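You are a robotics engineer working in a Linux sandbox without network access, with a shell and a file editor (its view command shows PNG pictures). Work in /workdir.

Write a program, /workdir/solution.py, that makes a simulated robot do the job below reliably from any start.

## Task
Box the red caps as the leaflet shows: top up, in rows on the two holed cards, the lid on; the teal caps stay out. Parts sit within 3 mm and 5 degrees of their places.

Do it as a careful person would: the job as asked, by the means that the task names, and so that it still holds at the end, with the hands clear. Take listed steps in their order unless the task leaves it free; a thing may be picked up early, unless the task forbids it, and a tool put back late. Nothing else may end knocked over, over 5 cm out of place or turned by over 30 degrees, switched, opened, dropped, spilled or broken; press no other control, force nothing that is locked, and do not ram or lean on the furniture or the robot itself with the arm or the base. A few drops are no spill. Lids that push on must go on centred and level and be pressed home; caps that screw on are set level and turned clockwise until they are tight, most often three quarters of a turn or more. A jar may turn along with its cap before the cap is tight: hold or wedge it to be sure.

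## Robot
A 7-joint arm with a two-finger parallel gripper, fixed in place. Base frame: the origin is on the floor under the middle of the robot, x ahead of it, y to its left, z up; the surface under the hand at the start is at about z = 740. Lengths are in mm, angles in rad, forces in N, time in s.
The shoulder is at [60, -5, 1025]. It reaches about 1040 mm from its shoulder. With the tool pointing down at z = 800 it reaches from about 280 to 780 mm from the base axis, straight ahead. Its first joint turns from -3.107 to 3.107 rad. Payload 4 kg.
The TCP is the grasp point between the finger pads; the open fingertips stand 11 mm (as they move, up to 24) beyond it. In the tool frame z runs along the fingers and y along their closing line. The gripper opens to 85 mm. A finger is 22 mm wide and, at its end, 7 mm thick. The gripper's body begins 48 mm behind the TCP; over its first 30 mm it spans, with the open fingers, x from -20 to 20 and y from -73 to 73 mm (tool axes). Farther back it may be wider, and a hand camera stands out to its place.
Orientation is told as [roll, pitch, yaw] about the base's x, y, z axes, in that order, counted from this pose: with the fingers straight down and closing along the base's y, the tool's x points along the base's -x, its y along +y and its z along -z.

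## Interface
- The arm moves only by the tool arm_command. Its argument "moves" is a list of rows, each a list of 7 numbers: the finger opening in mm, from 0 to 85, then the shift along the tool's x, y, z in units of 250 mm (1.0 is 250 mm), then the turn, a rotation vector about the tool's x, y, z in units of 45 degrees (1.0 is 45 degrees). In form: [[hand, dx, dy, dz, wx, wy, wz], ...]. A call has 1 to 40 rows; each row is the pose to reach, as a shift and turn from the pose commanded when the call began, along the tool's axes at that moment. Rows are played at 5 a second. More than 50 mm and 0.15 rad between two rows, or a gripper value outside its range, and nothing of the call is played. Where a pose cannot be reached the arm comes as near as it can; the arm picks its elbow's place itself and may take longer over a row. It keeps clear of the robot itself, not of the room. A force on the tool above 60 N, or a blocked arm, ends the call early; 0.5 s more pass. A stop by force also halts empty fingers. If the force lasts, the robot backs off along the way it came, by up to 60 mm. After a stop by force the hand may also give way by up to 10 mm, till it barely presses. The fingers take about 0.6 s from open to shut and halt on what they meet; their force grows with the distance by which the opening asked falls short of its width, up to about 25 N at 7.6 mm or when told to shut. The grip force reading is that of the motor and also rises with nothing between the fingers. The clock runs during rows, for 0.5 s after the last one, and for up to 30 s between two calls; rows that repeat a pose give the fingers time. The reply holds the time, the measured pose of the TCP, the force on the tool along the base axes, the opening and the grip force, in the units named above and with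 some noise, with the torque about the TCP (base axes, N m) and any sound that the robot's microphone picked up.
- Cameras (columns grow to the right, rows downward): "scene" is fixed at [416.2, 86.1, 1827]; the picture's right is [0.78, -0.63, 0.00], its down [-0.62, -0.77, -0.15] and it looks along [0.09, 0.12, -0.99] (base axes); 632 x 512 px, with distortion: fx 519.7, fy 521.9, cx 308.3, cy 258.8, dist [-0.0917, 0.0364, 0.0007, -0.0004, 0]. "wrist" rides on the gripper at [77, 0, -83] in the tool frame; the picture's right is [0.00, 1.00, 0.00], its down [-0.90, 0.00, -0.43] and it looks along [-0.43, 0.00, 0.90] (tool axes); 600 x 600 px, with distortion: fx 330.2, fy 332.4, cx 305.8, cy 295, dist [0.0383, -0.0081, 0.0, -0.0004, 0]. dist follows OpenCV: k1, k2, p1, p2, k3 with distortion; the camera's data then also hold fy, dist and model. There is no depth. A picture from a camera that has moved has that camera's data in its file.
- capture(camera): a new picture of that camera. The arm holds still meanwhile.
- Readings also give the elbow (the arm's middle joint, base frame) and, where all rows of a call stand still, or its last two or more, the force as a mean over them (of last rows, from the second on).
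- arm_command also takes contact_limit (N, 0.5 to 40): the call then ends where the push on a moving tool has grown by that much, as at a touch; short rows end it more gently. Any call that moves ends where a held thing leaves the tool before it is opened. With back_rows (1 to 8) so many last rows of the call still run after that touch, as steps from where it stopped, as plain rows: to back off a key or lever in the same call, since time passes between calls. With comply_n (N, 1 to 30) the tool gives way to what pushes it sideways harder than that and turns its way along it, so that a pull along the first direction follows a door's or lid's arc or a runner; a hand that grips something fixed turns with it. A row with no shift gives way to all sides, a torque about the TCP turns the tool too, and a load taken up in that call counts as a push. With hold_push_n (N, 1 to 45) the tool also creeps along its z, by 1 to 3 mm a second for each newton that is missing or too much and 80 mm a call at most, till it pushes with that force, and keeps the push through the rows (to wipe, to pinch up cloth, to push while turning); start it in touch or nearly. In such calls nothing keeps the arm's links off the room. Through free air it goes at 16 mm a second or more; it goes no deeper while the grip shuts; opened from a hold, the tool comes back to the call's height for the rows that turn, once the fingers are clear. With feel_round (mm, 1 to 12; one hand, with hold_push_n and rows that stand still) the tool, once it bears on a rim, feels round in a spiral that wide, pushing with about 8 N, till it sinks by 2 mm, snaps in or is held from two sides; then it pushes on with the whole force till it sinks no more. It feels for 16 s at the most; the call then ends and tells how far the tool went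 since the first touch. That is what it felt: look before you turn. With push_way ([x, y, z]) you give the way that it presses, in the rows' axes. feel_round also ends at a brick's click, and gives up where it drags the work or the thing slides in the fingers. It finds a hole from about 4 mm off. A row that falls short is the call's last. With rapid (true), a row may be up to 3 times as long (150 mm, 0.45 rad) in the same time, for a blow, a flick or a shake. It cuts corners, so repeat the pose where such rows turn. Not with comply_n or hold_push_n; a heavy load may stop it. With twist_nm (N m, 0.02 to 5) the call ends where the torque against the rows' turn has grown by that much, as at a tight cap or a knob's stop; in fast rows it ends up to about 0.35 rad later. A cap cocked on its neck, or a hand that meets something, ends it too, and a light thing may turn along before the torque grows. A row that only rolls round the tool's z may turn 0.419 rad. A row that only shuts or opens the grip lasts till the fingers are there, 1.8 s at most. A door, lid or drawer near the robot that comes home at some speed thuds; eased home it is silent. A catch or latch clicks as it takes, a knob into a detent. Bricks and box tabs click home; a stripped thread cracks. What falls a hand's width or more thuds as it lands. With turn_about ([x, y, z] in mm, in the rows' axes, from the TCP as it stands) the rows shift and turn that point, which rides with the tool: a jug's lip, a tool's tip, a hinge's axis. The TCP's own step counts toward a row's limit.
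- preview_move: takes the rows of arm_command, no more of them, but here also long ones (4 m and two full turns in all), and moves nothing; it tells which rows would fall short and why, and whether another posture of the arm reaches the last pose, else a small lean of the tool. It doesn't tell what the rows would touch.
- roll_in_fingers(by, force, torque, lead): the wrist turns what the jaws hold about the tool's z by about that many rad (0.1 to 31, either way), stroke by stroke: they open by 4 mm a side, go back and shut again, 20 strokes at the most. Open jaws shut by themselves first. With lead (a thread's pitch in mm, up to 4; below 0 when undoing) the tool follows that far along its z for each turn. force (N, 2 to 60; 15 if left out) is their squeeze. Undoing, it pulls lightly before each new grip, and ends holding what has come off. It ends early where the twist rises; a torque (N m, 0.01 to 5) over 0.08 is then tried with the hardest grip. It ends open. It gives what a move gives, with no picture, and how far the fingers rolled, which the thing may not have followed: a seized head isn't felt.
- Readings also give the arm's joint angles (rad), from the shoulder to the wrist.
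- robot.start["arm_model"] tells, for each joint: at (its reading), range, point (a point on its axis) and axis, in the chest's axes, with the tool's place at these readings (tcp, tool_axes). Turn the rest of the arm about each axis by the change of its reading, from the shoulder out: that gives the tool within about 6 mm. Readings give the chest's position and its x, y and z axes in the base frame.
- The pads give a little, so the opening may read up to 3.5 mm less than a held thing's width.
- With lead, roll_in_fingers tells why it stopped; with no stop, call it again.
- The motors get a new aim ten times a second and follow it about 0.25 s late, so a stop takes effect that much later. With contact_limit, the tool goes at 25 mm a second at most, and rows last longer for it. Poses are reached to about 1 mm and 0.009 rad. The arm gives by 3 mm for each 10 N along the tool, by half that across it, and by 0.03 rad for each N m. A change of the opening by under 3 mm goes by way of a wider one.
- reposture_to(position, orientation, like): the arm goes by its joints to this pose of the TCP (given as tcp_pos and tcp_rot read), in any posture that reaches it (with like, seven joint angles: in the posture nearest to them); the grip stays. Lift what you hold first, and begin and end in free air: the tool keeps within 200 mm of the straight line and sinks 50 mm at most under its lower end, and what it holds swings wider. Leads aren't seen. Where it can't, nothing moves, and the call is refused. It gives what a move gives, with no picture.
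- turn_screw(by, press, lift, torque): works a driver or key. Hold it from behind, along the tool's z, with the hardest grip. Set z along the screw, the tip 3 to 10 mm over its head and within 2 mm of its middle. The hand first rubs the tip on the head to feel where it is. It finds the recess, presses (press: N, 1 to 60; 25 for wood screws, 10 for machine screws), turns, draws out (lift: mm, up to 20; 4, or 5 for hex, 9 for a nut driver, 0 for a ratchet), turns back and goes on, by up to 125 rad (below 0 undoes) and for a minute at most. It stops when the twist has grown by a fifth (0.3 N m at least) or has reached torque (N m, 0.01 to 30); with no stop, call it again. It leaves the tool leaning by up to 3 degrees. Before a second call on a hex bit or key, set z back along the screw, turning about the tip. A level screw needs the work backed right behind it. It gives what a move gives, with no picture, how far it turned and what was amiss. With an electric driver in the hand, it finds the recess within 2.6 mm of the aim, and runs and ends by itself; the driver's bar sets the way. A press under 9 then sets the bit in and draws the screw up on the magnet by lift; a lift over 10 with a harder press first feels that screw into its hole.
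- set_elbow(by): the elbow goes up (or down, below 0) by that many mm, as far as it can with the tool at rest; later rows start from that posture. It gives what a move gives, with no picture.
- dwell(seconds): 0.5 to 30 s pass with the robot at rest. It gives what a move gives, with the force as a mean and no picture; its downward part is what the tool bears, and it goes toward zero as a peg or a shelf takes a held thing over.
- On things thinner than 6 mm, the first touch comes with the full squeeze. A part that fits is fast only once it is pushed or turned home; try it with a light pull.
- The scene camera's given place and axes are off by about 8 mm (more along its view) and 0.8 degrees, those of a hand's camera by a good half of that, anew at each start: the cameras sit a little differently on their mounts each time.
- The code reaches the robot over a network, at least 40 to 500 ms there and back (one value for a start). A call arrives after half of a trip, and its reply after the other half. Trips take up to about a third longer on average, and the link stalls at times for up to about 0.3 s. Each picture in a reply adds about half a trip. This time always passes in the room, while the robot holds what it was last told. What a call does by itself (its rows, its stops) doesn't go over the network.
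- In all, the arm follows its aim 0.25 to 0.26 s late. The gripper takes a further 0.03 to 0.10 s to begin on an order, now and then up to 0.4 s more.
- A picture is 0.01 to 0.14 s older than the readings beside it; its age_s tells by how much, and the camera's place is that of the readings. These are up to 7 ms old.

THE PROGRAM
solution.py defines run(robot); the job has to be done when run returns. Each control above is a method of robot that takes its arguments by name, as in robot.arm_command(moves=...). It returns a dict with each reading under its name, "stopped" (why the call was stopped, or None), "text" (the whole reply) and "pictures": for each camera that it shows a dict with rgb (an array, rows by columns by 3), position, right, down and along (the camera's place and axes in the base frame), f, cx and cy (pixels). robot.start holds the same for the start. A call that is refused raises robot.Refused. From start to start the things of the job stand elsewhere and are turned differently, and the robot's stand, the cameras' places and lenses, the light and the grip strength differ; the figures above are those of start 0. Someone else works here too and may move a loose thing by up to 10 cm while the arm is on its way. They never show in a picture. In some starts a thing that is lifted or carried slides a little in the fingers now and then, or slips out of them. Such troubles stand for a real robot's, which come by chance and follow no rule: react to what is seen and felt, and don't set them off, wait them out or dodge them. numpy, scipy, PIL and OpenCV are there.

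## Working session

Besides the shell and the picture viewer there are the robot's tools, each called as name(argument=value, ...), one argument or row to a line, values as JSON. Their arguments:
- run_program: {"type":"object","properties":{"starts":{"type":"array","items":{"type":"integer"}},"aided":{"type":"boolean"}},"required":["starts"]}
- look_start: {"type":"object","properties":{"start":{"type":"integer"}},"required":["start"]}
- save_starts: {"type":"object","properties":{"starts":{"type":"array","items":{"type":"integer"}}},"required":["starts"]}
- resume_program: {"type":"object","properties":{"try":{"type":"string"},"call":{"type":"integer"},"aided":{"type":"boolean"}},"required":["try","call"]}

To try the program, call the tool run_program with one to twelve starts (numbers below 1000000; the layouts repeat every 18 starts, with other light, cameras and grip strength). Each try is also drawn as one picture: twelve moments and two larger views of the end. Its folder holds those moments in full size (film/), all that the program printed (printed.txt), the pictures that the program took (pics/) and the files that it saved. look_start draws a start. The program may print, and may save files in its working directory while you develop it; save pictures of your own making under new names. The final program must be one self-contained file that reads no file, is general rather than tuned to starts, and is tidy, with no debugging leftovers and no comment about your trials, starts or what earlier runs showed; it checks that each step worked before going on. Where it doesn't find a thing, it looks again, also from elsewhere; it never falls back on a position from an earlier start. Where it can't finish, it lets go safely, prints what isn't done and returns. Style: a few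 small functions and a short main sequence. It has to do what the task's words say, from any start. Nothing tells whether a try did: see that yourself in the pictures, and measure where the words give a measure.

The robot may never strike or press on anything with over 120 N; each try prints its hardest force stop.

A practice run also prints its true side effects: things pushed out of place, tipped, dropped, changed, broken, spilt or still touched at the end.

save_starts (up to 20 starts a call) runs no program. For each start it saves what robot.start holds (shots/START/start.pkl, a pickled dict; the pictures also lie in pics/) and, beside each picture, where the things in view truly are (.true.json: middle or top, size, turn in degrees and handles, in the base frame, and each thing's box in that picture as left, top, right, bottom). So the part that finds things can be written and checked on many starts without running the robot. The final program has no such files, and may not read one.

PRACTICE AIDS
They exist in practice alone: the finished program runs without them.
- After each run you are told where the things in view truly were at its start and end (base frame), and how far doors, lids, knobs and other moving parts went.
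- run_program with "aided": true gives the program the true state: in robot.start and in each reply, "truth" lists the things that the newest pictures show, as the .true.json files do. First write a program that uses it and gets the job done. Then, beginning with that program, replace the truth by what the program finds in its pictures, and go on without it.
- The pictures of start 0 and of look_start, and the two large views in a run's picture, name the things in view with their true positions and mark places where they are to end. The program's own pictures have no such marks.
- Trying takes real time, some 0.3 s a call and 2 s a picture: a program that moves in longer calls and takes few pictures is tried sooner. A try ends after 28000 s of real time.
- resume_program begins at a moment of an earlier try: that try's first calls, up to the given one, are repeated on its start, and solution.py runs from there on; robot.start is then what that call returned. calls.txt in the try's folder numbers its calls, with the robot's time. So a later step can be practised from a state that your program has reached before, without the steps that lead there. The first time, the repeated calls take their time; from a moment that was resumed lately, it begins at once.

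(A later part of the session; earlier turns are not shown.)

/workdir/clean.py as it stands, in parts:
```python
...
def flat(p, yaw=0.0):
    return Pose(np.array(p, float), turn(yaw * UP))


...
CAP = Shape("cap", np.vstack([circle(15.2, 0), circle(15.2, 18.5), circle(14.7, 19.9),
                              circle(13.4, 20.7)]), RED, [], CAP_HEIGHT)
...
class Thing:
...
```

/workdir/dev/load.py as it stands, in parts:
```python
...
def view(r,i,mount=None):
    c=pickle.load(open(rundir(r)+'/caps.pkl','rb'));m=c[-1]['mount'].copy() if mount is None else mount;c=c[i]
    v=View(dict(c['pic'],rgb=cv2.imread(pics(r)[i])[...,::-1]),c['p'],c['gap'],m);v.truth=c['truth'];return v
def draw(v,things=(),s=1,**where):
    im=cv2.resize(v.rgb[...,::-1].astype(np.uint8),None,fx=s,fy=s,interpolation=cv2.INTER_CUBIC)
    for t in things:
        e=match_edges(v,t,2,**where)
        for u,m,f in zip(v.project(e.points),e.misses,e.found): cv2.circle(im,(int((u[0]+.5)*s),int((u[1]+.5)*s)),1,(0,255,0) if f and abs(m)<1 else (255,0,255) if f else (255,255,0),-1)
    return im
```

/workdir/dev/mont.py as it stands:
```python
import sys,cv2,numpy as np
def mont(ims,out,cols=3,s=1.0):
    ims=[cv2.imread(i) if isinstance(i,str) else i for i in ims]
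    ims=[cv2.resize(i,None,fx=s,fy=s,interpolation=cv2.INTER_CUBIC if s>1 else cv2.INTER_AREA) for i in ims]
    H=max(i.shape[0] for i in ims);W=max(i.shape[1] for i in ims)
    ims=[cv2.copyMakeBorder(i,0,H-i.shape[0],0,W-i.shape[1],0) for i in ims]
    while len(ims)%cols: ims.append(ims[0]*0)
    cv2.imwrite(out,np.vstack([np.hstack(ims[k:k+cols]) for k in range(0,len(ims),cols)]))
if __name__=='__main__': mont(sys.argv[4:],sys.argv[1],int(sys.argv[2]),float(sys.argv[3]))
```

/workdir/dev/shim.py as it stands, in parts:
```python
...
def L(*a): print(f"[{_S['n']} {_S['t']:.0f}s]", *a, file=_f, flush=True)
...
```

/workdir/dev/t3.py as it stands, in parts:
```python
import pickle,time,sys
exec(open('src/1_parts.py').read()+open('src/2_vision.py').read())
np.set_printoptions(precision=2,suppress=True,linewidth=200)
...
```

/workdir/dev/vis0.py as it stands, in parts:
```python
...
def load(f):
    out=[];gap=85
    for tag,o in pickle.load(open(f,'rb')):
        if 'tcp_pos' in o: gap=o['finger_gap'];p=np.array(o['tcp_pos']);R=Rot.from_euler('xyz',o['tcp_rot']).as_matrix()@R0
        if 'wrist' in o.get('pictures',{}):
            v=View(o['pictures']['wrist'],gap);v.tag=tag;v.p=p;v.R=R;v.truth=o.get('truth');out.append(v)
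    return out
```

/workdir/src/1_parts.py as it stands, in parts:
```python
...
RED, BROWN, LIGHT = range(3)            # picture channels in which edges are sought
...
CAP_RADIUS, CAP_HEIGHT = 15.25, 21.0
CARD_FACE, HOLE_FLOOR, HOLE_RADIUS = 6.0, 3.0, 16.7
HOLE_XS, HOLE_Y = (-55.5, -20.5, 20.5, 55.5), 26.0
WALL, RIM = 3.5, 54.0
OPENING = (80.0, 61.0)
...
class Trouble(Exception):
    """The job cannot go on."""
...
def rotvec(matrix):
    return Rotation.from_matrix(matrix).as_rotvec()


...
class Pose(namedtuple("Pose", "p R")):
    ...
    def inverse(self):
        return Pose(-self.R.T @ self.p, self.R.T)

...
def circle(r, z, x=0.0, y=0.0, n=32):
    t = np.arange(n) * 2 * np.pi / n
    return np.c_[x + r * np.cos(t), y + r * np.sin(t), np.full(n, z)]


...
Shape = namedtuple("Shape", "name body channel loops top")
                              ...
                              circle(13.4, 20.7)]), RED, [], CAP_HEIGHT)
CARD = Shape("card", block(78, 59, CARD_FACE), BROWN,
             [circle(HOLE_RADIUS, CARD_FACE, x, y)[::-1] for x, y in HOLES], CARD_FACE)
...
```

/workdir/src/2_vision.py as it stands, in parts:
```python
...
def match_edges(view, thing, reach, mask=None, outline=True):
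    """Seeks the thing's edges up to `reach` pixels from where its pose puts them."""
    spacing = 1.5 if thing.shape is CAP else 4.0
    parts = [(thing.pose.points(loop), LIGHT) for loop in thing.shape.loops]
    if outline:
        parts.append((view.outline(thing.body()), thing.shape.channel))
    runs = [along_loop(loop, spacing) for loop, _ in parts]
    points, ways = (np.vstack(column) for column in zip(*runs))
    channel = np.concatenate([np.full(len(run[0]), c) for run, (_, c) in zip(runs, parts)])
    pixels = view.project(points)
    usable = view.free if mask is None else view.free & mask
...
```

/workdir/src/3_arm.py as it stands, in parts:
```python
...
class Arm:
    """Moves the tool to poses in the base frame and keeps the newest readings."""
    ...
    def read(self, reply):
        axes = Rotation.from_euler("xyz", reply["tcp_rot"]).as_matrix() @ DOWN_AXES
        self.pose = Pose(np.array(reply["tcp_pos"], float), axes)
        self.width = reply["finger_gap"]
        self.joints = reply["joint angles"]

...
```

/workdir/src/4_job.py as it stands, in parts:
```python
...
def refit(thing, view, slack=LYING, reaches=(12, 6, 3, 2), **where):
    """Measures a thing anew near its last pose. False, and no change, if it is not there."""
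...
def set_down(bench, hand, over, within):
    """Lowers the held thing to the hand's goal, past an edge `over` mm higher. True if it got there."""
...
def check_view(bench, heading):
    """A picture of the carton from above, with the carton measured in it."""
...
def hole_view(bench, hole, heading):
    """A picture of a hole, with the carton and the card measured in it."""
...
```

```bash
cd /workdir && cat src/4_job.py; cat build.sh dev/shim.py dev/load.py
```

```text
# ---------------------------------------------------------------- the job

class Slipped(Exception):
    """The fingers have lost what they held."""


class Bench:
    """The arm and what is known of the things on the table."""

    def __init__(self, robot):
        self.arm = Arm(robot)
        self.table = NOMINAL_TABLE
        self.middle = 80.0              # the y that the work lies around
        self.carton = self.lid = None
        self.cards, self.caps, self.others = [], [], []     # still outside the carton
        self.card = self.card_in_carton = None              # the uppermost card that is in
        self.seated = {}                                    # its holes' caps, in the carton's frame
        self.boxed = 0
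        self.held = self.grip = None                        # a thing, and its pose in the tool frame

    def things(self, but=None):
        return [t for t in [self.carton, self.lid, *self.cards, *self.caps, *self.others] if t and t is not but]

    def travel(self, goal):
        level = self.table + RIM + (75 if self.held else 60)
        for _ in range(2):
            arrived = self.arm.travel(goal, level)
            self.check_grip()
            if arrived:
                return
        self.arm.unwind(goal.shifted(max(level + 70 - goal.p[2], 0) * UP))
        arrived = self.arm.travel(goal, level)
        self.check_grip()
        if not arrived:
            raise Trouble("the arm did not get where it had to go")

    def look_from(self, hand):
        self.travel(hand)
        self.arm.play([self.arm.aim])
        return self.arm.look()

    def check_grip(self):
        if self.held and self.arm.width < (20 if self.held.shape is CAP else 0.8):
            self.held = None
            raise Slipped


def overviews(bench, shift=0.0):
    """Pictures from above that together cover the table."""
    bench.arm.grip(85)
    places = [(430, -230, -0.5, 0.42), (620, -170, 0.9, 0.25), (640, 190, -0.4, 0.3), (420, 230, 0.7, 0.42)]
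    return [bench.look_from(camera_pose([x + shift, bench.middle + y, bench.table + 440 + shift], heading, lean))
            for x, y, heading, lean in places]


def find_caps(views, table, teal=False):
    caps = []
    for view in views:
        for spot in cap_spots(view, view.teal if teal else view.red, table + CAP_HEIGHT / 2 + 1):
            if all(apart(spot, cap.pose.p) > 22 for cap in caps):
                caps.append(Thing(CAP, flat([spot[0], spot[1], table + (TRAY_FLOOR if teal else 1)])))
    return caps


def survey(bench):
    """Finds all the things, and with them the table's height and the camera's place on the hand."""
    arm = bench.arm
    arm.unwind(camera_pose([520, bench.middle, bench.table + 520], 0.15, 0.42))
    views = [bench.look_from(arm.aim)]
    seen = find_caps(views, bench.table) + find_caps(views, bench.table, teal=True)
    if seen:
        bench.middle = np.mean(np.percentile([cap.pose.p[1] for cap in seen], [10, 90]))
    for shift in (0, 60):
        views += overviews(bench, shift)
        caps = find_caps(views, bench.table)
        fit(caps, views, STANDING, (10, 8, 5, 3, 2), calibrate=True)
        cartons, cards, lids = (search(shape, views, bench.table) for shape in (CARTON, CARD, LID))
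        if cartons and lids and len(cards) >= 2:
            break
    else:
        raise Trouble("the carton, the two cards and the lid were not all found")
    bench.carton, bench.cards, bench.lid = cartons[0], cards[:2], lids[0]
    bench.middle = bench.carton.pose.p[1]
    if bench.carton.pose.R[:, 1] @ (bench.carton.pose.p - SHOULDER) < 0:
        bench.carton.pose = bench.carton.pose @ flat([0, 0, 0], np.pi)
    bench.others = search(TRAY, views, bench.table) + find_caps(views, bench.table, teal=True)
    bench.caps = [cap for cap in caps if agreement(cap, views) > 0.45]
    views += [bench.look_from(over_carton(bench, bearing(bench.carton.pose.p) + heading, lean, 190))
              for heading, lean in ((1.4, 0.0), (0.7, 0.8), (-1.4, 0.0))]
    parts = [bench.carton, bench.lid, *bench.cards]
    fit(parts + bench.caps, views, (20, 20, 3, 1e-4, 1e-4, 0.2), (5, 3, 2, 2), calibrate=True)
    bench.table = np.mean([thing.pose.p[2] for thing in parts])
    for thing in parts:
        thing.pose.p[2] = bench.table


def over_carton(bench, heading, lean, distance):
    """The tool pose from which the carton shows in the upper part of the picture."""
    axes = hand_axes(heading, lean)
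    sight = axes @ CAMERA_AXES @ unit(np.array([0, -0.2, 1]))
    return camera_pose(bench.carton.pose.points([0, 0, RIM]) - distance * sight, heading, lean)


def inside_carton(bench, place):
    return np.all(np.abs(bench.carton.pose.inverse().points(place)[:2]) < OPENING)


def refit(thing, view, slack=LYING, reaches=(12, 6, 3, 2), **where):
    """Measures a thing anew near its last pose. False, and no change, if it is not there."""
    trial = Thing(thing.shape, thing.pose)
    fit([trial], [view], slack, reaches, **where)
    there = agreement(trial, [view], **{k: v for k, v in where.items() if k != "axes"}) > 0.55
    if there:
        thing.pose = trial.pose
    return there


def relocate(bench, thing):
    """Looks all over the table for the carton, the lid or a card that is not where it was."""
    for shift in (0, 60):
        views = overviews(bench, shift)
        found = [t for t in search(thing.shape, views, bench.table) if t.shape is CARTON
                 or all(apart(t.pose.p, other.pose.p) > 30 for other in bench.things(but=thing) if other.shape is t.shape)]
        if found:
            half_turn = found[0].pose.R[:, 0] @ thing.pose.R[:, 0] < 0
            thing.pose = found[0].pose @ flat([0, 0, 0], np.pi * half_turn)
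            return
    raise Trouble(f"the {thing.shape.name} cannot be found")


def recount_caps(bench):
    """Looks all over the table for the caps that are still to be boxed."""
    for shift in (0, 60):
        views = overviews(bench, shift)
        caps = [cap for cap in find_caps(views, bench.table) if not inside_carton(bench, cap.pose.p)]
        fit(caps, views, STANDING, (6, 4, 2))
        bench.caps = [cap for cap in caps if agreement(cap, views) > 0.45]
        if len(bench.caps) + bench.boxed >= 16:
            return


def close_on(bench, thing, hand, widths):
    """Comes down from above the grasp and shuts the fingers. True if they hold the thing."""
    arm = bench.arm
    if arm.move(hand.shifted(16 * UP), step=10, contact_limit=4):
        arm.settle(hand.shifted(16 * UP), within=1.0)
        if arm.lower(arm.pose.p[2] - hand.p[2]) or arm.pose.p[2] < hand.p[2] + 2:
            arm.grip(0)
            if widths[0] < arm.width < widths[1]:
                bench.held, bench.grip = thing, arm.pose.inverse() @ thing.pose
                return True
            arm.grip(arm.width + 12)
    arm.rise(40)
    return False


def let_go(bench, by):
    arm = bench.arm
    bench.held.pose = arm.pose @ bench.grip
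    bench.held = None
    arm.grip(arm.width + by)


def measure_grip(bench, view):
    """Measures how the held thing sits in the fingers."""
    thing = bench.held
    thing.pose = view.hand @ bench.grip
    slack = (4, 1, 2, 0.005, 0.05, 0.005) if thing.shape is CAP else (10, 2, 10, 0.02, 0.2, 0.02)
    if not refit(thing, view, slack, (16, 8, 4, 2, 2), axes=view.hand.R):
        raise Trouble(f"the {thing.shape.name} is not seen in the fingers")
    bench.grip = view.hand.inverse() @ thing.pose


def take_by_fin(bench, thing):
    for _ in range(4):
        bench.arm.grip(FIN_GAP)
        view = bench.look_from(fin_grasp(thing).shifted(55 * UP))
        if not refit(thing, view):
            relocate(bench, thing)
        elif close_on(bench, thing, fin_grasp(thing), (1, 7)):
            return
    raise Trouble(f"the {thing.shape.name} could not be picked up")


def hand_for(bench, goal):
    """The tool pose that puts the held card or lid at the goal, either way round."""
    hands = [goal @ flat([0, 0, 0], yaw) @ bench.grip.inverse() for yaw in (0, np.pi)]
    return min(hands, key=lambda hand: abs(wrap(heading_of(hand.R) - bearing(goal.p - SHOULDER))))


def set_down(bench, hand, over, within):
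    """Lowers the held thing to the hand's goal, past an edge `over` mm higher. True if it got there."""
    arm = bench.arm
    for height in sorted({over + 2.5, min(over + 2.5, 6)}, reverse=True):
        free = arm.move(hand.shifted(height * UP + (arm.aim.p - arm.pose.p) * (height < over)), step=8, contact_limit=4)
        bench.check_grip()
        if not free:
            return False
        arm.settle(hand.shifted(height * UP), within)
    arm.lower(arm.pose.p[2] - hand.p[2] + 4, force=3, step=2)
    bench.check_grip()
    return arm.pose.p[2] < hand.p[2] + 1.6


def bring_to_carton(bench, height):
    """Puts the held card or lid in the middle of the carton, its underside at this height."""
    arm = bench.arm
    for _ in range(5):
        hand = hand_for(bench, bench.carton.pose @ flat([0, 0, height]))
        back = turn(heading_of(hand.R) * UP)[:, 0] * (48 + 35 * lean_of(hand))
        view = bench.look_from(hand.shifted((RIM + 15 - height) * UP - back))
        measure_grip(bench, view)
        if not refit(bench.carton, view, mask=~view.covered(bench.held.body(), 5)):
            raise Trouble("the carton is not where it was")
        hand = hand_for(bench, bench.carton.pose @ flat([0, 0, height]))
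        arm.move(hand.shifted((RIM + 15 - height) * UP))
        if set_down(bench, hand, RIM - height, 0.45):
            return
    raise Trouble(f"the {bench.held.shape.name} does not go into its place")


def check_view(bench, heading):
    """A picture of the carton from above, with the carton measured in it."""
    for _ in range(2):
        view = bench.look_from(over_carton(bench, heading, 0.0, 175))
        if refit(bench.carton, view):
            return view
        relocate(bench, bench.carton)
    raise Trouble("the carton cannot be found")


def measure_card(bench, view, slack):
    """Measures the uppermost card in the carton by its empty holes."""
    bench.card.pose = bench.carton.pose @ bench.card_in_carton
    window = view.covered(bench.carton.pose.points(rectangle(*OPENING, RIM)), -4)
    seen = refit(bench.card, view, slack, (5, 3, 2), mask=window & ~grown(view.red, 5), outline=False)
    bench.card_in_carton = bench.carton.pose.inverse() @ bench.card.pose
    return seen


def row_heading(bench):
    return facing(bearing(bench.carton.pose.R[:, 0]), bench.carton.pose.p)


def lay_card(bench, layer):
    """Lays the nearer loose card on the carton's floor or on the first layer of caps."""
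    height = WALL + layer * (HOLE_FLOOR + CAP_HEIGHT)
    card = min(bench.cards, key=lambda c: apart(c.pose.p, SHOULDER))
    for _ in range(4):
        take_by_fin(bench, card)
        bring_to_carton(bench, height)
        let_go(bench, 10)
        bench.card, bench.card_in_carton, bench.seated = card, flat([0, 0, height]), {}
        seen = measure_card(bench, check_view(bench, row_heading(bench)), (3, 3, 2, 0.02, 0.02, 0.03))
        off = bench.card_in_carton
        if seen and np.abs(off.points(rectangle(55, 26, 0)) - rectangle(55, 26, height)).max() < 1.6:
            bench.cards.remove(card)
            return
    raise Trouble("the card does not lie in its place")


def take_cap(bench):
    """Picks up a loose cap with the tool straight down."""
    for _ in range(12):
        if not bench.caps:
            recount_caps(bench)
        if not bench.caps:
            raise Trouble("no more red caps can be found")
        liked = row_heading(bench)
        cap = min(bench.caps, key=lambda c: best_cap_grasp(c, bench.things(but=c), liked)[0]
                  + apart(c.pose.p, bench.carton.pose.p) / 300)
        hand = best_cap_grasp(cap, bench.things(but=cap), liked)[1]
        if hand is None:
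            raise Trouble("a cap is out of reach")
        bench.arm.grip(CAP_GAP)
        view = bench.look_from(hand.shifted(50 * UP))
        if not refit(cap, view, (20, 20, 1, 1e-4, 1e-4, 1e-4)):
            recount_caps(bench)
        elif close_on(bench, cap, cap_grasp(cap, heading_of(hand.R), lean_of(hand)), (26, 33)):
            if lean_of(hand) < 0.01:
                return
            put_aside(bench)
    raise Trouble("no cap could be picked up")


def free_spot(bench):
    """A free place on the table, among the things and within easy reach."""
    things = bench.things(but=bench.held)
    x, y = np.meshgrid(np.arange(380, 640, 15), bench.middle + np.arange(-330, 331, 15))
    spots = [p for p in np.c_[x.ravel(), y.ravel(), np.full(x.size, bench.table)] if 380 < apart(p, SHOULDER) < 620]

    def room(p):
        reach = [np.max(np.abs(t.pose.inverse().points(p)[:2]) - t.shape.body.max(0)[:2]) for t in things]
        return min(*reach, 80) - 0.03 * apart(p, bench.carton.pose.p)
    return max(spots, key=room)


def put_aside(bench):
    """Stands the held cap on a free spot, where it can be taken from straight above."""
    arm, spot = bench.arm, free_spot(bench)
    axes = turn((bearing(spot - SHOULDER) - heading_of(arm.pose.R)) * UP) @ arm.pose.R
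    hand = Pose(spot - axes @ bench.grip.p, axes)
    bench.travel(hand.shifted(20 * UP))
    arm.lower(26, force=3, step=3)
    bench.check_grip()
    let_go(bench, 10)


def hand_over_hole(bench, hole, heading):
    """The tool pose that stands the held cap on the floor of a hole."""
    axis = hand_axes(heading) @ bench.grip.R[:, 2]
    axes = turn(np.cross(axis, UP)) @ hand_axes(heading)
    return Pose(bench.card.pose.points([*hole, HOLE_FLOOR]) - axes @ bench.grip.p, axes)


def hole_view(bench, hole, heading):
    """A picture of a hole, with the carton and the card measured in it."""
    ahead = turn(heading * UP)[:, 0]
    place = bench.carton.pose.points([*hole, RIM + 54])
    place -= ahead * max(ahead @ (place - bench.carton.pose.p) + 10, 0)
    view = bench.look_from(Pose(place, hand_axes(heading)))
    if not refit(bench.carton, view, mask=~grown(view.red, 4)):
        raise Trouble("the carton is not where it was")
    measure_card(bench, view, (1, 1, 0.01, 1e-4, 1e-4, 0.005))
    return view


def seat_cap(bench, hole):
    arm = bench.arm
    take_cap(bench)
    cap = bench.held
    for _ in range(5):
        heading = row_heading(bench)
        measure_grip(bench, hole_view(bench, hole, heading))
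        hand = hand_over_hole(bench, hole, heading)
        arm.move(Pose(np.r_[hand.p[:2], arm.aim.p[2]], hand.R))
        arm.settle(Pose(np.r_[hand.p[:2], arm.aim.p[2]], hand.R), within=1.2)
        if set_down(bench, hand, CARD_FACE - HOLE_FLOOR, 0.45):
            break
    else:
        raise Trouble("a cap does not go into its hole")
    let_go(bench, 5.5)
    view = hole_view(bench, hole, heading)
    cap.pose = bench.card.pose @ flat([*hole, HOLE_FLOOR])
    if not refit(cap, view, (5, 5, 0.3, 1e-4, 1e-4, 1e-4), (6, 3, 2)):
        raise Trouble("a cap is not seen in its hole")
    bench.seated[hole] = bench.carton.pose.inverse() @ cap.pose
    bench.caps.remove(cap)
    bench.boxed += 1


def holes_in_order(bench):
    """The far row, then the near one, each filled toward the camera so that the next hole shows."""
    forward = np.cos(row_heading(bench) - bearing(bench.carton.pose.R[:, 0])) > 0
    return [(x, y) for y in (HOLE_Y, -HOLE_Y) for x in sorted(HOLE_XS, reverse=not forward)]


def close_lid(bench):
    take_by_fin(bench, bench.lid)
    bring_to_carton(bench, RIM + WALL - LID_FACE)
    bench.arm.lower(5, force=10, step=1)
    let_go(bench, 14)
    view = bench.look_from(over_carton(bench, row_heading(bench), 0.0, 200))
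    refit(bench.lid, view, (5, 5, 5, 0.05, 0.05, 0.05))


def run(robot):
    bench = Bench(robot)
    try:
        survey(bench)
        for layer in range(2):
            lay_card(bench, layer)
            for hole in holes_in_order(bench):
                seat_cap(bench, hole)
        close_lid(bench)
        print("Done.")
    except (Trouble, Slipped) as why:
        print("Not done:", repr(why))
#!/bin/bash
cd /workdir; cat src/*.py > clean.py
if [ "$1" = clean ]; then cp clean.py solution.py; else cat clean.py dev/shim.py $@ > solution.py; fi
python3 -c "import ast;ast.parse(open('solution.py').read())" && wc -l clean.py


# ================= development logging =================
import pickle as _pk, time as _tm, traceback as _tb
np.set_printoptions(precision=1, suppress=True, linewidth=200)
_f = open('dbg.txt', 'w'); _caps = []; _S = {'n': 0, 't': 0, 'truth': None, 'b': None}
def L(*a): print(f"[{_S['n']} {_S['t']:.0f}s]", *a, file=_f, flush=True)
def _ps(p): return f"{p.p} r{np.degrees(Rotation.from_matrix(p.R).as_euler('xyz'))}"
class _R:
    def __init__(s, r): s.r = r; s.start = r.start; s.Refused = r.Refused
    def __getattr__(s, k):
        def f(**kw):
            o = getattr(s.r, k)(**kw); _S['n'] += 1; _S['t'] = o.get('time', _S['t'])
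            if o.get('truth') and k == 'capture': _S['truth'] = o['truth']
            if o.get('stopped'): L('  STOP', o['stopped'][:70], o['tcp_pos'], 'F', o['force'], 'gap', o['finger_gap'])
            for key in o:
                if key not in ('stopped','text','time','tcp_pos','tcp_rot','force','mean force','torque','finger_gap','grip_force','joint angles','elbow',"joints allow a turn about the tool's z of",'chest position','chest axes','truth','pictures','taken','mean torque'): L('  KEY', key, str(o[key])[:200])
            if k == 'capture':
                a = _S['b'].arm; pic = {q: w for q, w in o['pictures'][kw['camera']].items() if q != 'rgb'}
                _caps.append(dict(n=_S['n'], pic=pic, p=a.pose.p, gap=a.width, mount=a.mount.copy(), truth=o.get('truth')))
                L('  pic', len(_caps) - 1, a.pose.p, 'q', np.array(a.joints))
            return o
        return f
def _wrap(name, show):
    g = globals(); f = g[name]
    def w(*a, **k):
        try: r = f(*a, **k)
        except Exception as e: L(name, 'raised', repr(e)); raise
        s = show(r, *a, **k)
        if s: L(name, s)
        return r
    g[name] = w
def _true(t):
    c = [x for x in (_S['truth'] or []) if t.shape.name in x['name']]
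    if not c: return ''
    x = min(c, key=lambda x: np.linalg.norm(np.array(x['centre']) - t.middle()))
    return f" true {x['centre']} {x['yaw']} tilt {x['tilt']}" if apart(x['centre'], t.middle()) < 25 else ''
_ag = agreement
def agreement(*a, **k): _S['ag'] = _ag(*a, **k); return _S['ag']
_wrap('refit', lambda r, t, *a, **k: f"{t.shape.name} {r} ag {_S['ag']:.2f} {_ps(t.pose)}{_true(t)}")
_wrap('survey', lambda r, b: f"mount {b.arm.mount[:3]} {b.arm.mount[3:]*1000} table {b.table:.1f} caps {len(b.caps)} others {len(b.others)}\n" + '\n'.join(f"    {t.shape.name} {_ps(t.pose)}{_true(t)}" for t in b.things()))
_wrap('measure_grip', lambda r, b, v: _ps(b.grip))
_wrap('measure_card', lambda r, b, *a: f"{r} {_ps(b.card_in_carton)}")
_wrap('set_down', lambda r, b, hand, *a: f"{r} err {b.arm.pose.p - hand.p} {b.held.shape.name}")
_wrap('close_on', lambda r, b, t, hand, *a: f"{r} {t.shape.name} err {b.arm.pose.p - hand.p} w {b.arm.width} head {np.degrees(heading_of(hand.R)):.0f} lean {np.degrees(lean_of(hand)):.0f}")
_wrap('seat_cap', lambda r, b, h: f"SEATED {b.boxed} {h} off {b.seated[h].p - [*h, 0]}")
for _n in ('relocate', 'recount_caps', 'put_aside', 'lay_card'): _wrap(_n, lambda r, b, *a, **k: f'done; caps {len(b.caps)}')
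_wrap('close_lid', lambda r, b: 'LID ' + _ps(b.carton.pose.inverse() @ b.lid.pose))
_B = Bench
class Bench(_B):
    def __init__(s, r): _S['b'] = s; super().__init__(r)
_run = run
def run(robot):
    t = _tm.time()
    try: _run(_R(robot))
    except Exception: L(_tb.format_exc()); raise
    finally: _pk.dump(_caps, open('caps.pkl', 'wb')); L('real', round(_tm.time() - t))
import pickle,glob,sys,json,os
sys.path.insert(0,'/workdir/dev')
from mont import mont
exec(''.join(open(f).read() for f in sorted(glob.glob('/workdir/src/*.py'))))
np.set_printoptions(precision=2,suppress=True,linewidth=200)
def rundir(r): return glob.glob(f'/workdir/runs/{int(r):03d}_*')[0]
def pics(r):
    d=rundir(r);return [f for f in sorted(glob.glob(d+'/pics/*.png'),key=lambda f:int(os.path.basename(f).split('_')[0])) if not os.path.basename(f).startswith('000')]
def view(r,i,mount=None):
    c=pickle.load(open(rundir(r)+'/caps.pkl','rb'));m=c[-1]['mount'].copy() if mount is None else mount;c=c[i]
    v=View(dict(c['pic'],rgb=cv2.imread(pics(r)[i])[...,::-1]),c['p'],c['gap'],m);v.truth=c['truth'];return v
def draw(v,things=(),s=1,**where):
    im=cv2.resize(v.rgb[...,::-1].astype(np.uint8),None,fx=s,fy=s,interpolation=cv2.INTER_CUBIC)
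    for t in things:
        e=match_edges(v,t,2,**where)
        for u,m,f in zip(v.project(e.points),e.misses,e.found): cv2.circle(im,(int((u[0]+.5)*s),int((u[1]+.5)*s)),1,(0,255,0) if f and abs(m)<1 else (255,0,255) if f else (255,255,0),-1)
    return im
```

```bash
cd /workdir && ls runs/005_start0 runs/005_start0/pics runs/005_start0/film; cat runs/005_start0/dbg.txt | cut -c1-220; cat dev/mont.py
```

```text
runs/005_start0:
calls.txt
caps.pkl
dbg.txt
film
film.png
pics
printed.txt
solution.py

runs/005_start0/film:
00_0s.png
01_13s.png
02_27s.png
03_65s.png
04_78s.png
05_91s.png
06_102s.png
07_115s.png
08_137s.png
09_164s.png
10_185s.png
11_200s.png

runs/005_start0/pics:
000_scene.json
000_scene.png
000_wrist.json
000_wrist.png
005_wrist.json
005_wrist.png
010_wrist.json
010_wrist.png
014_wrist.json
014_wrist.png
017_wrist.json
017_wrist.png
021_wrist.json
021_wrist.png
025_wrist.json
025_wrist.png
029_wrist.json
029_wrist.png
034_wrist.json
034_wrist.png
039_wrist.json
039_wrist.png
048_wrist.json
048_wrist.png
078_wrist.json
078_wrist.png
083_wrist.json
083_wrist.png
091_wrist.json
091_wrist.png
101_wrist.json
101_wrist.png
106_wrist.json
106_wrist.png
114_wrist.json
114_wrist.png
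131_wrist.json
131_wrist.png
[4 10s]   pic 0 [ 484.3   74.5 1152.9] q [ 0.  -0.  -0.1  1.6  0.   1.1 -0. ]
[8 14s]   pic 1 [ 398.8  -19.9 1071.9] q [-0.1 -0.2 -0.2  2.   0.3  1.  -0.7]
[11 19s]   pic 2 [ 586.1  -18.9 1078.1] q [-0.2  0.4 -0.   1.2 -0.2  1.4  1.1]
[14 23s]   pic 3 [ 593.3  400.2 1077.9] q [ 0.8  0.9  0.3  0.5 -0.   1.7 -1. ]
[17 27s]   pic 4 [ 391.7  399.2 1073.6] q [ 1.   0.2  0.1  1.6  0.1  0.9 -0.3]
[20 56s]   pic 5 [582.  167.3 895.3] q [ 0.2  0.7 -0.2  1.3  0.2  1.1  1.3]
[23 60s]   pic 6 [528.6 117.3 843.3] q [-0.8  0.9 -1.   2.1 -0.6  0.1  1.8]
[27 68s]   pic 7 [563.3 226.2 896.6] q [ 0.   0.8 -0.8  1.3 -2.6 -1.2  1.3]
[27 68s] survey mount [ 1.4 -1.7 -0.6] [-5.6 -0.8  2.2] table 740.2 caps 16 others 4
    carton [578.1 198.4 740.2] r[  0.   -0.  -87.9] true [578.0, 199.0, 767.0] -88.0 tilt 0
    lid [743.8 192.1 740.2] r[ 0.   0.  95.5]
    card [753.2 419.2 740.2] r[-0.   0.  90.2] true [753.0, 420.0, 752.0] -90.0 tilt 0
    card [747.3  -0.2 740.2] r[-0.  -0.  88.9] true [747.0, 0.0, 752.0] -91.0 tilt 0
    cap [874.4 418.1 740.1] r[ 0.  -0.  -6.8] true [874.0, 419.0, 750.0] -174.0 tilt 0
    cap [519.2 506.2 739.7] r[ 0.  -0.  -7.1] true [519.0, 506.0, 750.0] 137.0 tilt 0
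    cap [643.5 440.  744.2] r[ 0.  -0.  -4.2] true [643.0, 440.0, 754.0] -115.0 tilt 0
    cap [376.5 475.1 739.9] r[0.  0.  4.6] true [377.0, 475.0, 750.0] -73.0 tilt 0
    cap [377.3 348.5 740.1] r[-0.   0.  -0.1] true [377.0, 349.0, 750.0] -172.0 tilt 0
    cap [406.1 284.5 740. ] r[-0. -0.  2.] true [406.0, 285.0, 750.0] -3.0 tilt 0
    cap [ 636.8 -184.8  741.4] r[-0.   0.   3.1]
    cap [636.3 -17.3 743.9] r[-0.  -0.  -3.6]
    cap [ 617.  -101.6  744.9] r[ -0.   -0.  -15.6] true [617.0, -101.0, 754.0] 48.0 tilt 0
    cap [454.4 144.9 740. ] r[0.  0.  0.3] true [454.0, 145.0, 750.0] -42.0 tilt 0
    cap [374.5 -50.8 740.3] r[-0.   0.  -5.7] true [375.0, -50.0, 750.0] -12.0 tilt 0
    cap [378.7 112.1 740.4] r[ 0.   0.  -1.5] true [379.0, 112.0, 750.0] 16.0 tilt 0
    cap [452.9  -1.2 739.3] r[ 0.  -0.  -6.9] true [453.0, -1.0, 750.0] -119.0 tilt 0
    cap [436.5 -74.3 738.9] r[-0.   0.  -5.4]
    cap [ 410.9 -160.7  740.3] r[-0.   0.  -0.1] true [411.0, -160.0, 750.0] 179.0 tilt 0
    cap [636.  560.7 739.8] r[ 0.  -0.   8.1] true [636.0, 561.0, 750.0] -30.0 tilt 0
    tray [575.2 -36.  741.4] r[ 0. -0. 90.]
    tray [575.4 393.9 741.2] r[-0.  0. 90.]
    cap [575.7 345.8 744. ] r[0. 0. 0.]
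    cap [520.4 -36.8 744. ] r[0. 0. 0.]
[31 75s]   pic 8 [748.2   0.9 827.4] q [-0.2  1.3 -0.9  0.6 -2.3 -1.5  2.9]
[31 75s] refit card True ag 0.98 [747.4   0.1 740.4] r[-0.  -0.  88.9] true [747.0, 0.0, 752.0] -91.0 tilt 0
[35 82s] close_on True card err [-0.3 -0.1 -0. ] w 3.8 head -1 lean 0
[38 86s]   pic 9 [528.5 198.7 843.1] q [-0.1  0.9 -0.9  1.6 -2.3 -1.1  2.1]
[38 86s] refit card True ag 0.85 [528.6 198.3 809.9] r[-0.2  0.2 91.8] true [528.0, 198.0, 821.0] -88.0 tilt 0
[38 86s] measure_grip [-0.1  0.1 33.2] r[-179.9    0.2  -89.9]
[38 86s] refit carton True ag 0.98 [578.2 198.4 739.8] r[  0.   -0.  -87.9] true [578.0, 199.0, 767.0] -88.0 tilt 0
[55 110s]   STOP stopped in row 5: the force on the tool changed by as much as was aske [578.3, 199.2, 777.7] F [1.1, 0.5, 0.6] gap 3.8
[55 110s]   KEY stopped in row 5 the force on the tool changed by as much as was asked; the commanded pose now lies on the row's line, as far along as the tool got
[55 110s] set_down True err [0.1 0.5 1.3] card
[57 115s]   KEY out of reach, approached as far as the arm can row 15 (row 15: joint 7 at its end (1 is at the shoulder); short by 2.0 mm and 0.087 rad)
[58 116s]   KEY out of reach, approached as far as the arm can row 1 (row 1: joint 6, 7 at its end (1 is at the shoulder); short by 3.0 mm and 0.105 rad)
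[62 132s]   pic 10 [579.2 164.6 880.1] q [ 0.3  0.7  0.   1.4 -0.   1.1  1.3]
[62 132s] refit carton True ag 1.00 [577.9 198.6 739.8] r[  0.   -0.  -87.9] true [578.0, 199.0, 767.0] -88.0 tilt 0
[62 132s] refit card True ag 0.99 [578.3 199.  744.2] r[  0.1   0.1 -87.8] true [578.0, 199.0, 756.0] -88.0 tilt 0
[62 132s] measure_card True [-0.5  0.4  4.4] r[0.1 0.1 0.1]
[62 132s] lay_card done; caps 16
[66 137s]   pic 11 [453.5 142.9 826.4] q [ 0.4  0.6  0.   1.9 -0.   0.7  1.3]
[66 137s] refit cap True ag 1.00 [454.5 144.6 739.3] r[0.  0.  0.3] true [454.0, 145.0, 750.0] -42.0 tilt 0
[70 144s] close_on True cap err [ 2.  -0.5 -0.3] w 29.8 head 92 lean 0
[73 148s]   pic 12 [606.5 143.7 848.6] q [ 0.3  0.8  0.   1.3 -0.   1.   1.4]
[73 148s] refit carton True ag 0.92 [578.1 198.6 740. ] r[  0.   -0.  -87.9] true [578.0, 199.0, 767.0] -88.0 tilt 0
[73 148s] refit card True ag 0.99 [578.5 199.  744.4] r[  0.1   0.1 -87.8] true [578.0, 199.0, 756.0] -88.0 tilt 0
[73 148s] measure_card True [-0.4  0.4  4.4] r[0.1 0.1 0.1]
[73 148s] refit cap True ag 1.00 [606.5 144.8 814.2] r[ 0.5 -0.1  0.3] true [606.0, 145.0, 824.0] -43.0 tilt 0
[73 148s] measure_grip [ 1.3  0.  34.4] r[-179.3    0.1   92. ]
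[78 157s]   STOP stopped in row 5: the force on the tool changed by as much as was aske [606.4, 143.8, 780.9] F [0.8, -0.3, 0.9] gap 29.8
[78 157s]   KEY stopped in row 5 the force on the tool changed by as much as was asked; the commanded pose now lies on the row's line, as far along as the tool got
[78 157s] set_down True err [-0.2  0.1 -0.8] cap
[82 162s]   pic 13 [606.6 143.7 848.3] q [ 0.3  0.8  0.   1.3 -0.   1.   1.4]
[82 162s] refit carton True ag 0.93 [577.9 198.8 739.9] r[  0.   -0.  -87.9] true [578.0, 199.0, 767.0] -88.0 tilt 0
[82 162s] refit card True ag 0.99 [578.3 199.2 744.3] r[  0.1   0.1 -87.9] true [578.0, 199.0, 756.0] -88.0 tilt 0
[82 162s] measure_card True [-0.4  0.4  4.4] r[0.1 0.1 0. ]
[82 162s] refit cap True ag 0.56 [606.2 145.1 747.2] r[  0.1   0.1 -87.9] true [606.0, 144.0, 757.0] -43.0 tilt 0
[82 162s] seat_cap SEATED 1 (55.5, 26.0) off [-0.8  0.4  7.3]
[86 168s]   pic 14 [405.6 285.6 826.1] q [ 0.7  0.6  0.   1.8 -0.   0.7  0.9]
[86 168s] refit cap True ag 1.00 [406.1 284.1 739.5] r[ 0. -0.  2.] true [406.0, 285.0, 750.0] -3.0 tilt 0
[90 175s] close_on True cap err [ 0.6 -0.3  0.9] w 30.4 head 92 lean 0
[93 179s]   pic 15 [605.8 178.  850.4] q [ 0.3  0.8  0.   1.3 -0.   1.1  1.3]
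[93 179s] refit carton True ag 0.95 [578.  198.5 739.8] r[  0.   -0.  -87.9] true [578.0, 199.0, 767.0] -88.0 tilt 0
[93 179s] refit card True ag 0.96 [578.4 199.  744.2] r[  0.1   0.1 -87.8] true [578.0, 199.0, 756.0] -88.0 tilt 0
[93 179s] measure_card True [-0.5  0.4  4.4] r[0.1 0.1 0. ]
[93 179s] refit cap True ag 0.97 [605.7 179.2 814.8] r[0.2 0.2 2.2] true [606.0, 179.0, 825.0] -3.0 tilt 0
[93 179s] measure_grip [ 1.2  0.1 35.6] r[-179.7    0.1   89.8]
[104 195s]   STOP stopped in row 6: the force on the tool changed by as much as was aske [605.0, 178.5, 782.3] F [0.6, -0.8, 0.3] gap 30.4
[104 195s]   KEY stopped in row 6 the force on the tool changed by as much as was asked; the commanded pose now lies on the row's line, as far along as the tool got
[104 195s] set_down True err [-0.1  0.  -0.6] cap
[108 199s]   pic 16 [604.2 178.9 846.7] q [ 0.3  0.8  0.   1.3 -0.   1.   1.3]
[108 199s] refit carton True ag 0.94 [578.9 198.6 740. ] r[  0.   -0.  -87.8] true [579.0, 199.0, 767.0] -88.0 tilt 0
[108 199s] refit card True ag 0.97 [579.1 199.2 744.4] r[  0.1   0.1 -87.8] true [579.0, 199.0, 756.0] -88.0 tilt 0
[108 199s] measure_card True [-0.5  0.3  4.4] r[0.1 0.1 0. ]
[108 199s] refit cap False ag 0.54 [605.9 179.7 747.4] r[  0.1   0.1 -87.8] true [605.0, 179.0, 757.0] -3.0 tilt 0
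[108 199s] seat_cap raised Trouble('a cap is not seen in its hole')
[108 199s] real 258
import sys,cv2,numpy as np
def mont(ims,out,cols=3,s=1.0):
    ims=[cv2.imread(i) if isinstance(i,str) else i for i in ims]
    ims=[cv2.resize(i,None,fx=s,fy=s,interpolation=cv2.INTER_CUBIC if s>1 else cv2.INTER_AREA) for i in ims]
    H=max(i.shape[0] for i in ims);W=max(i.shape[1] for i in ims)
    ims=[cv2.copyMakeBorder(i,0,H-i.shape[0],0,W-i.shape[1],0) for i in ims]
    while len(ims)%cols: ims.append(ims[0]*0)
    cv2.imwrite(out,np.vstack([np.hstack(ims[k:k+cols]) for k in range(0,len(ims),cols)]))
if __name__=='__main__': mont(sys.argv[4:],sys.argv[1],int(sys.argv[2]),float(sys.argv[3]))
```

View /workdir/start0/pics/000_scene.png

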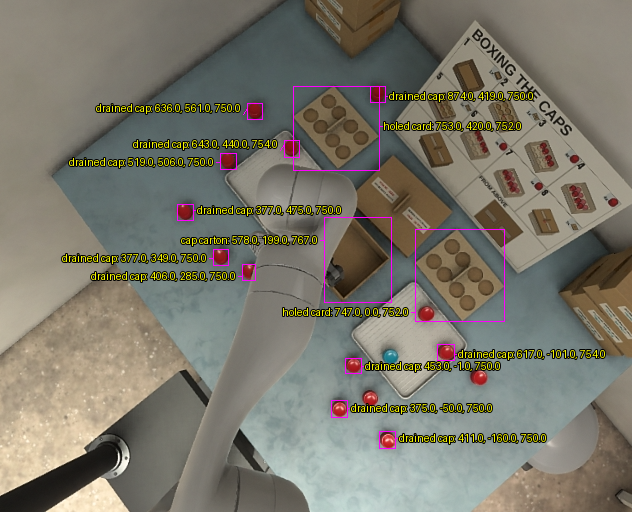

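```bash
cd /workdir && cat > /tmp/a.py <<'E'
exec(open('/workdir/dev/load.py').read())
v=view(5,16)
caps=[Thing(CAP,flat([605.9,179.7,747.0])),Thing(CAP,flat([606.9,144.8,747.0]))]
for c in caps:
    e=match_edges(v,c,2)
    print(len(e.found),e.found.mean())
im=draw(v,caps,2)
g=(np.clip(v.rgb/255,0,1)**0.5*255)[...,::-1].astype(np.uint8)
mont([im[200:900,250:950],cv2.resize(g,None,fx=2,fy=2)[200:900,250:950]],'v/a.png',2)
E
python3 /tmp/a.py
```

```text
90 0.5888888888888889
89 0.5842696629213483
```

View /workdir/v/a.png

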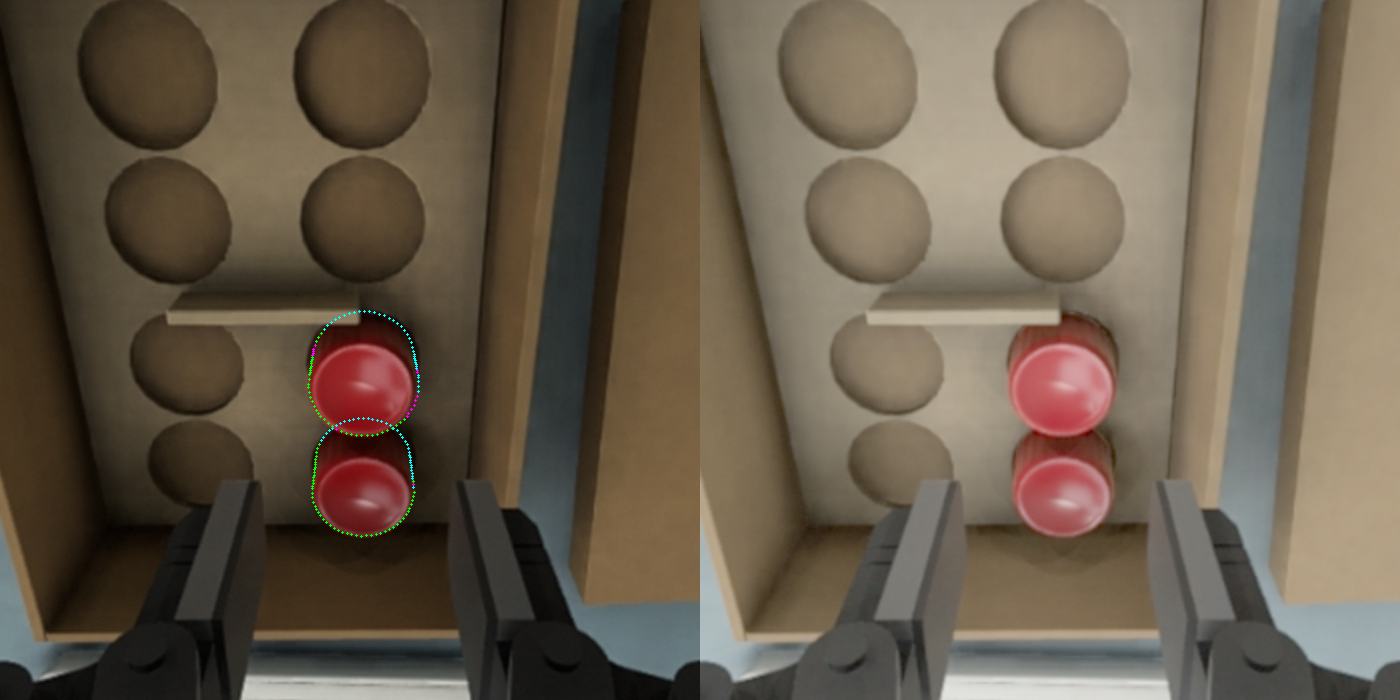

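```bash
cd /workdir && sed -n '45,80p;108,135p' runs/005_start0/calls.txt | cut -c1-200
```

```text
45 95.6 s arm_command
46 96.8 s arm_command
47 98.1 s arm_command
48 100.9 s arm_command
49 102.1 s arm_command
50 103.3 s arm_command
51 104.4 s arm_command
52 105.6 s arm_command
53 106.8 s arm_command
54 107.9 s arm_command
55 109.6 s arm_command
56 111.0 s arm_command
57 114.9 s arm_command
58 115.7 s arm_command
59 129.9 s reposture_to
60 131.1 s arm_command
61 131.9 s arm_command
62 131.9 s capture
63 134.2 s arm_command
64 136.4 s arm_command
65 137.3 s arm_command
66 137.3 s capture
67 139.8 s arm_command
68 140.9 s arm_command
69 142.5 s arm_command
70 143.9 s arm_command
71 147.3 s arm_command
72 148.0 s arm_command
73 148.1 s capture
74 149.4 s arm_command
75 152.8 s arm_command
76 153.9 s arm_command
77 155.1 s arm_command
78 156.7 s arm_command
79 158.5 s arm_command
80 161.1 s arm_command
108 199.5 s capture
```

```bash
cd /workdir && python3 - <<'E'
import re
def sub(f,a,b):
    s=open(f).read(); assert a in s,(f,a); open(f,'w').write(s.replace(a,b))
sub('src/1_parts.py','CARD_FACE, HOLE_FLOOR, HOLE_RADIUS = 6.0, 3.0, 16.7','CARD_FACE, HOLE_FLOOR, HOLE_RADIUS = 6.0, 2.4, 16.7')
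sub('src/1_parts.py','WALL, RIM = 3.5, 54.0','WALL, FLOOR, RIM = 3.5, 4.3, 54.0')
sub('src/1_parts.py','CARD = Shape(','CAP_TOP = Shape("cap", circle(14.6, 20), RED, [], CAP_HEIGHT)\nCARD = Shape(')
sub('src/2_vision.py','spacing = 1.5 if thing.shape is CAP else 4.0','spacing = 1.5 if thing.shape.channel == RED else 4.0')
sub('src/4_job.py','height = WALL + layer','height = FLOOR + layer')
sub('src/4_job.py','((1.4, 0.0), (0.7, 0.8), (-1.4, 0.0))','((1.4, 0.0), (1.4, 0.6), (-1.4, 0.0))')
sub('src/4_job.py','''    view = hole_view(bench, hole, heading)
    cap.pose = bench.card.pose @ flat([*hole, HOLE_FLOOR])
    if not refit(cap, view, (5, 5, 0.3, 1e-4, 1e-4, 1e-4), (6, 3, 2)):
        raise Trouble("a cap is not seen in its hole")
    bench.seated[hole] = bench.carton.pose.inverse() @ cap.pose
''','''    view = check_view(bench, heading)
    top = Thing(CAP_TOP, bench.carton.pose @ bench.card_in_carton @ flat([*hole, HOLE_FLOOR]))
    if not refit(top, view, (5, 5, 0.3, 1e-4, 1e-4, 1e-4), (6, 3, 2)):
        raise Trouble("a cap is not seen in its hole")
    bench.seated[hole] = bench.carton.pose.inverse() @ top.pose
''')
sub('src/4_job.py','if set_down(bench, hand, CARD_FACE - HOLE_FLOOR, 0.45):','if set_down(bench, hand, CARD_FACE - HOLE_FLOOR, 0.65):')
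sub('src/4_job.py','if set_down(bench, hand, RIM - height, 0.45):','if set_down(bench, hand, RIM - height, 0.6):')
s=open('dev/shim.py').read()
s=s.replace("_B = Bench","""_settle = Arm.settle
def _settle2(self, goal, within=0.45):
    log = []; mv = self.move
    def e(): return f"{self.pose.p - goal.p}{np.round(rotvec(self.pose.R @ goal.R.T) * 1000).astype(int)}"
    def m(*a, **k): r = mv(*a, **k); log.append(e()); return r
    log.append(e()); self.move = m
    try: return _settle(self, goal, within)
    finally: del self.move; L('  settle', within, ' > '.join(log))
Arm.settle = _settle2
_B = Bench""")
s=s.replace("if key not in (","if not key.startswith('stopped in row') and key not in (")
open('dev/shim.py','w').write(s)
E
./build.sh
```

```text
924 clean.py
```

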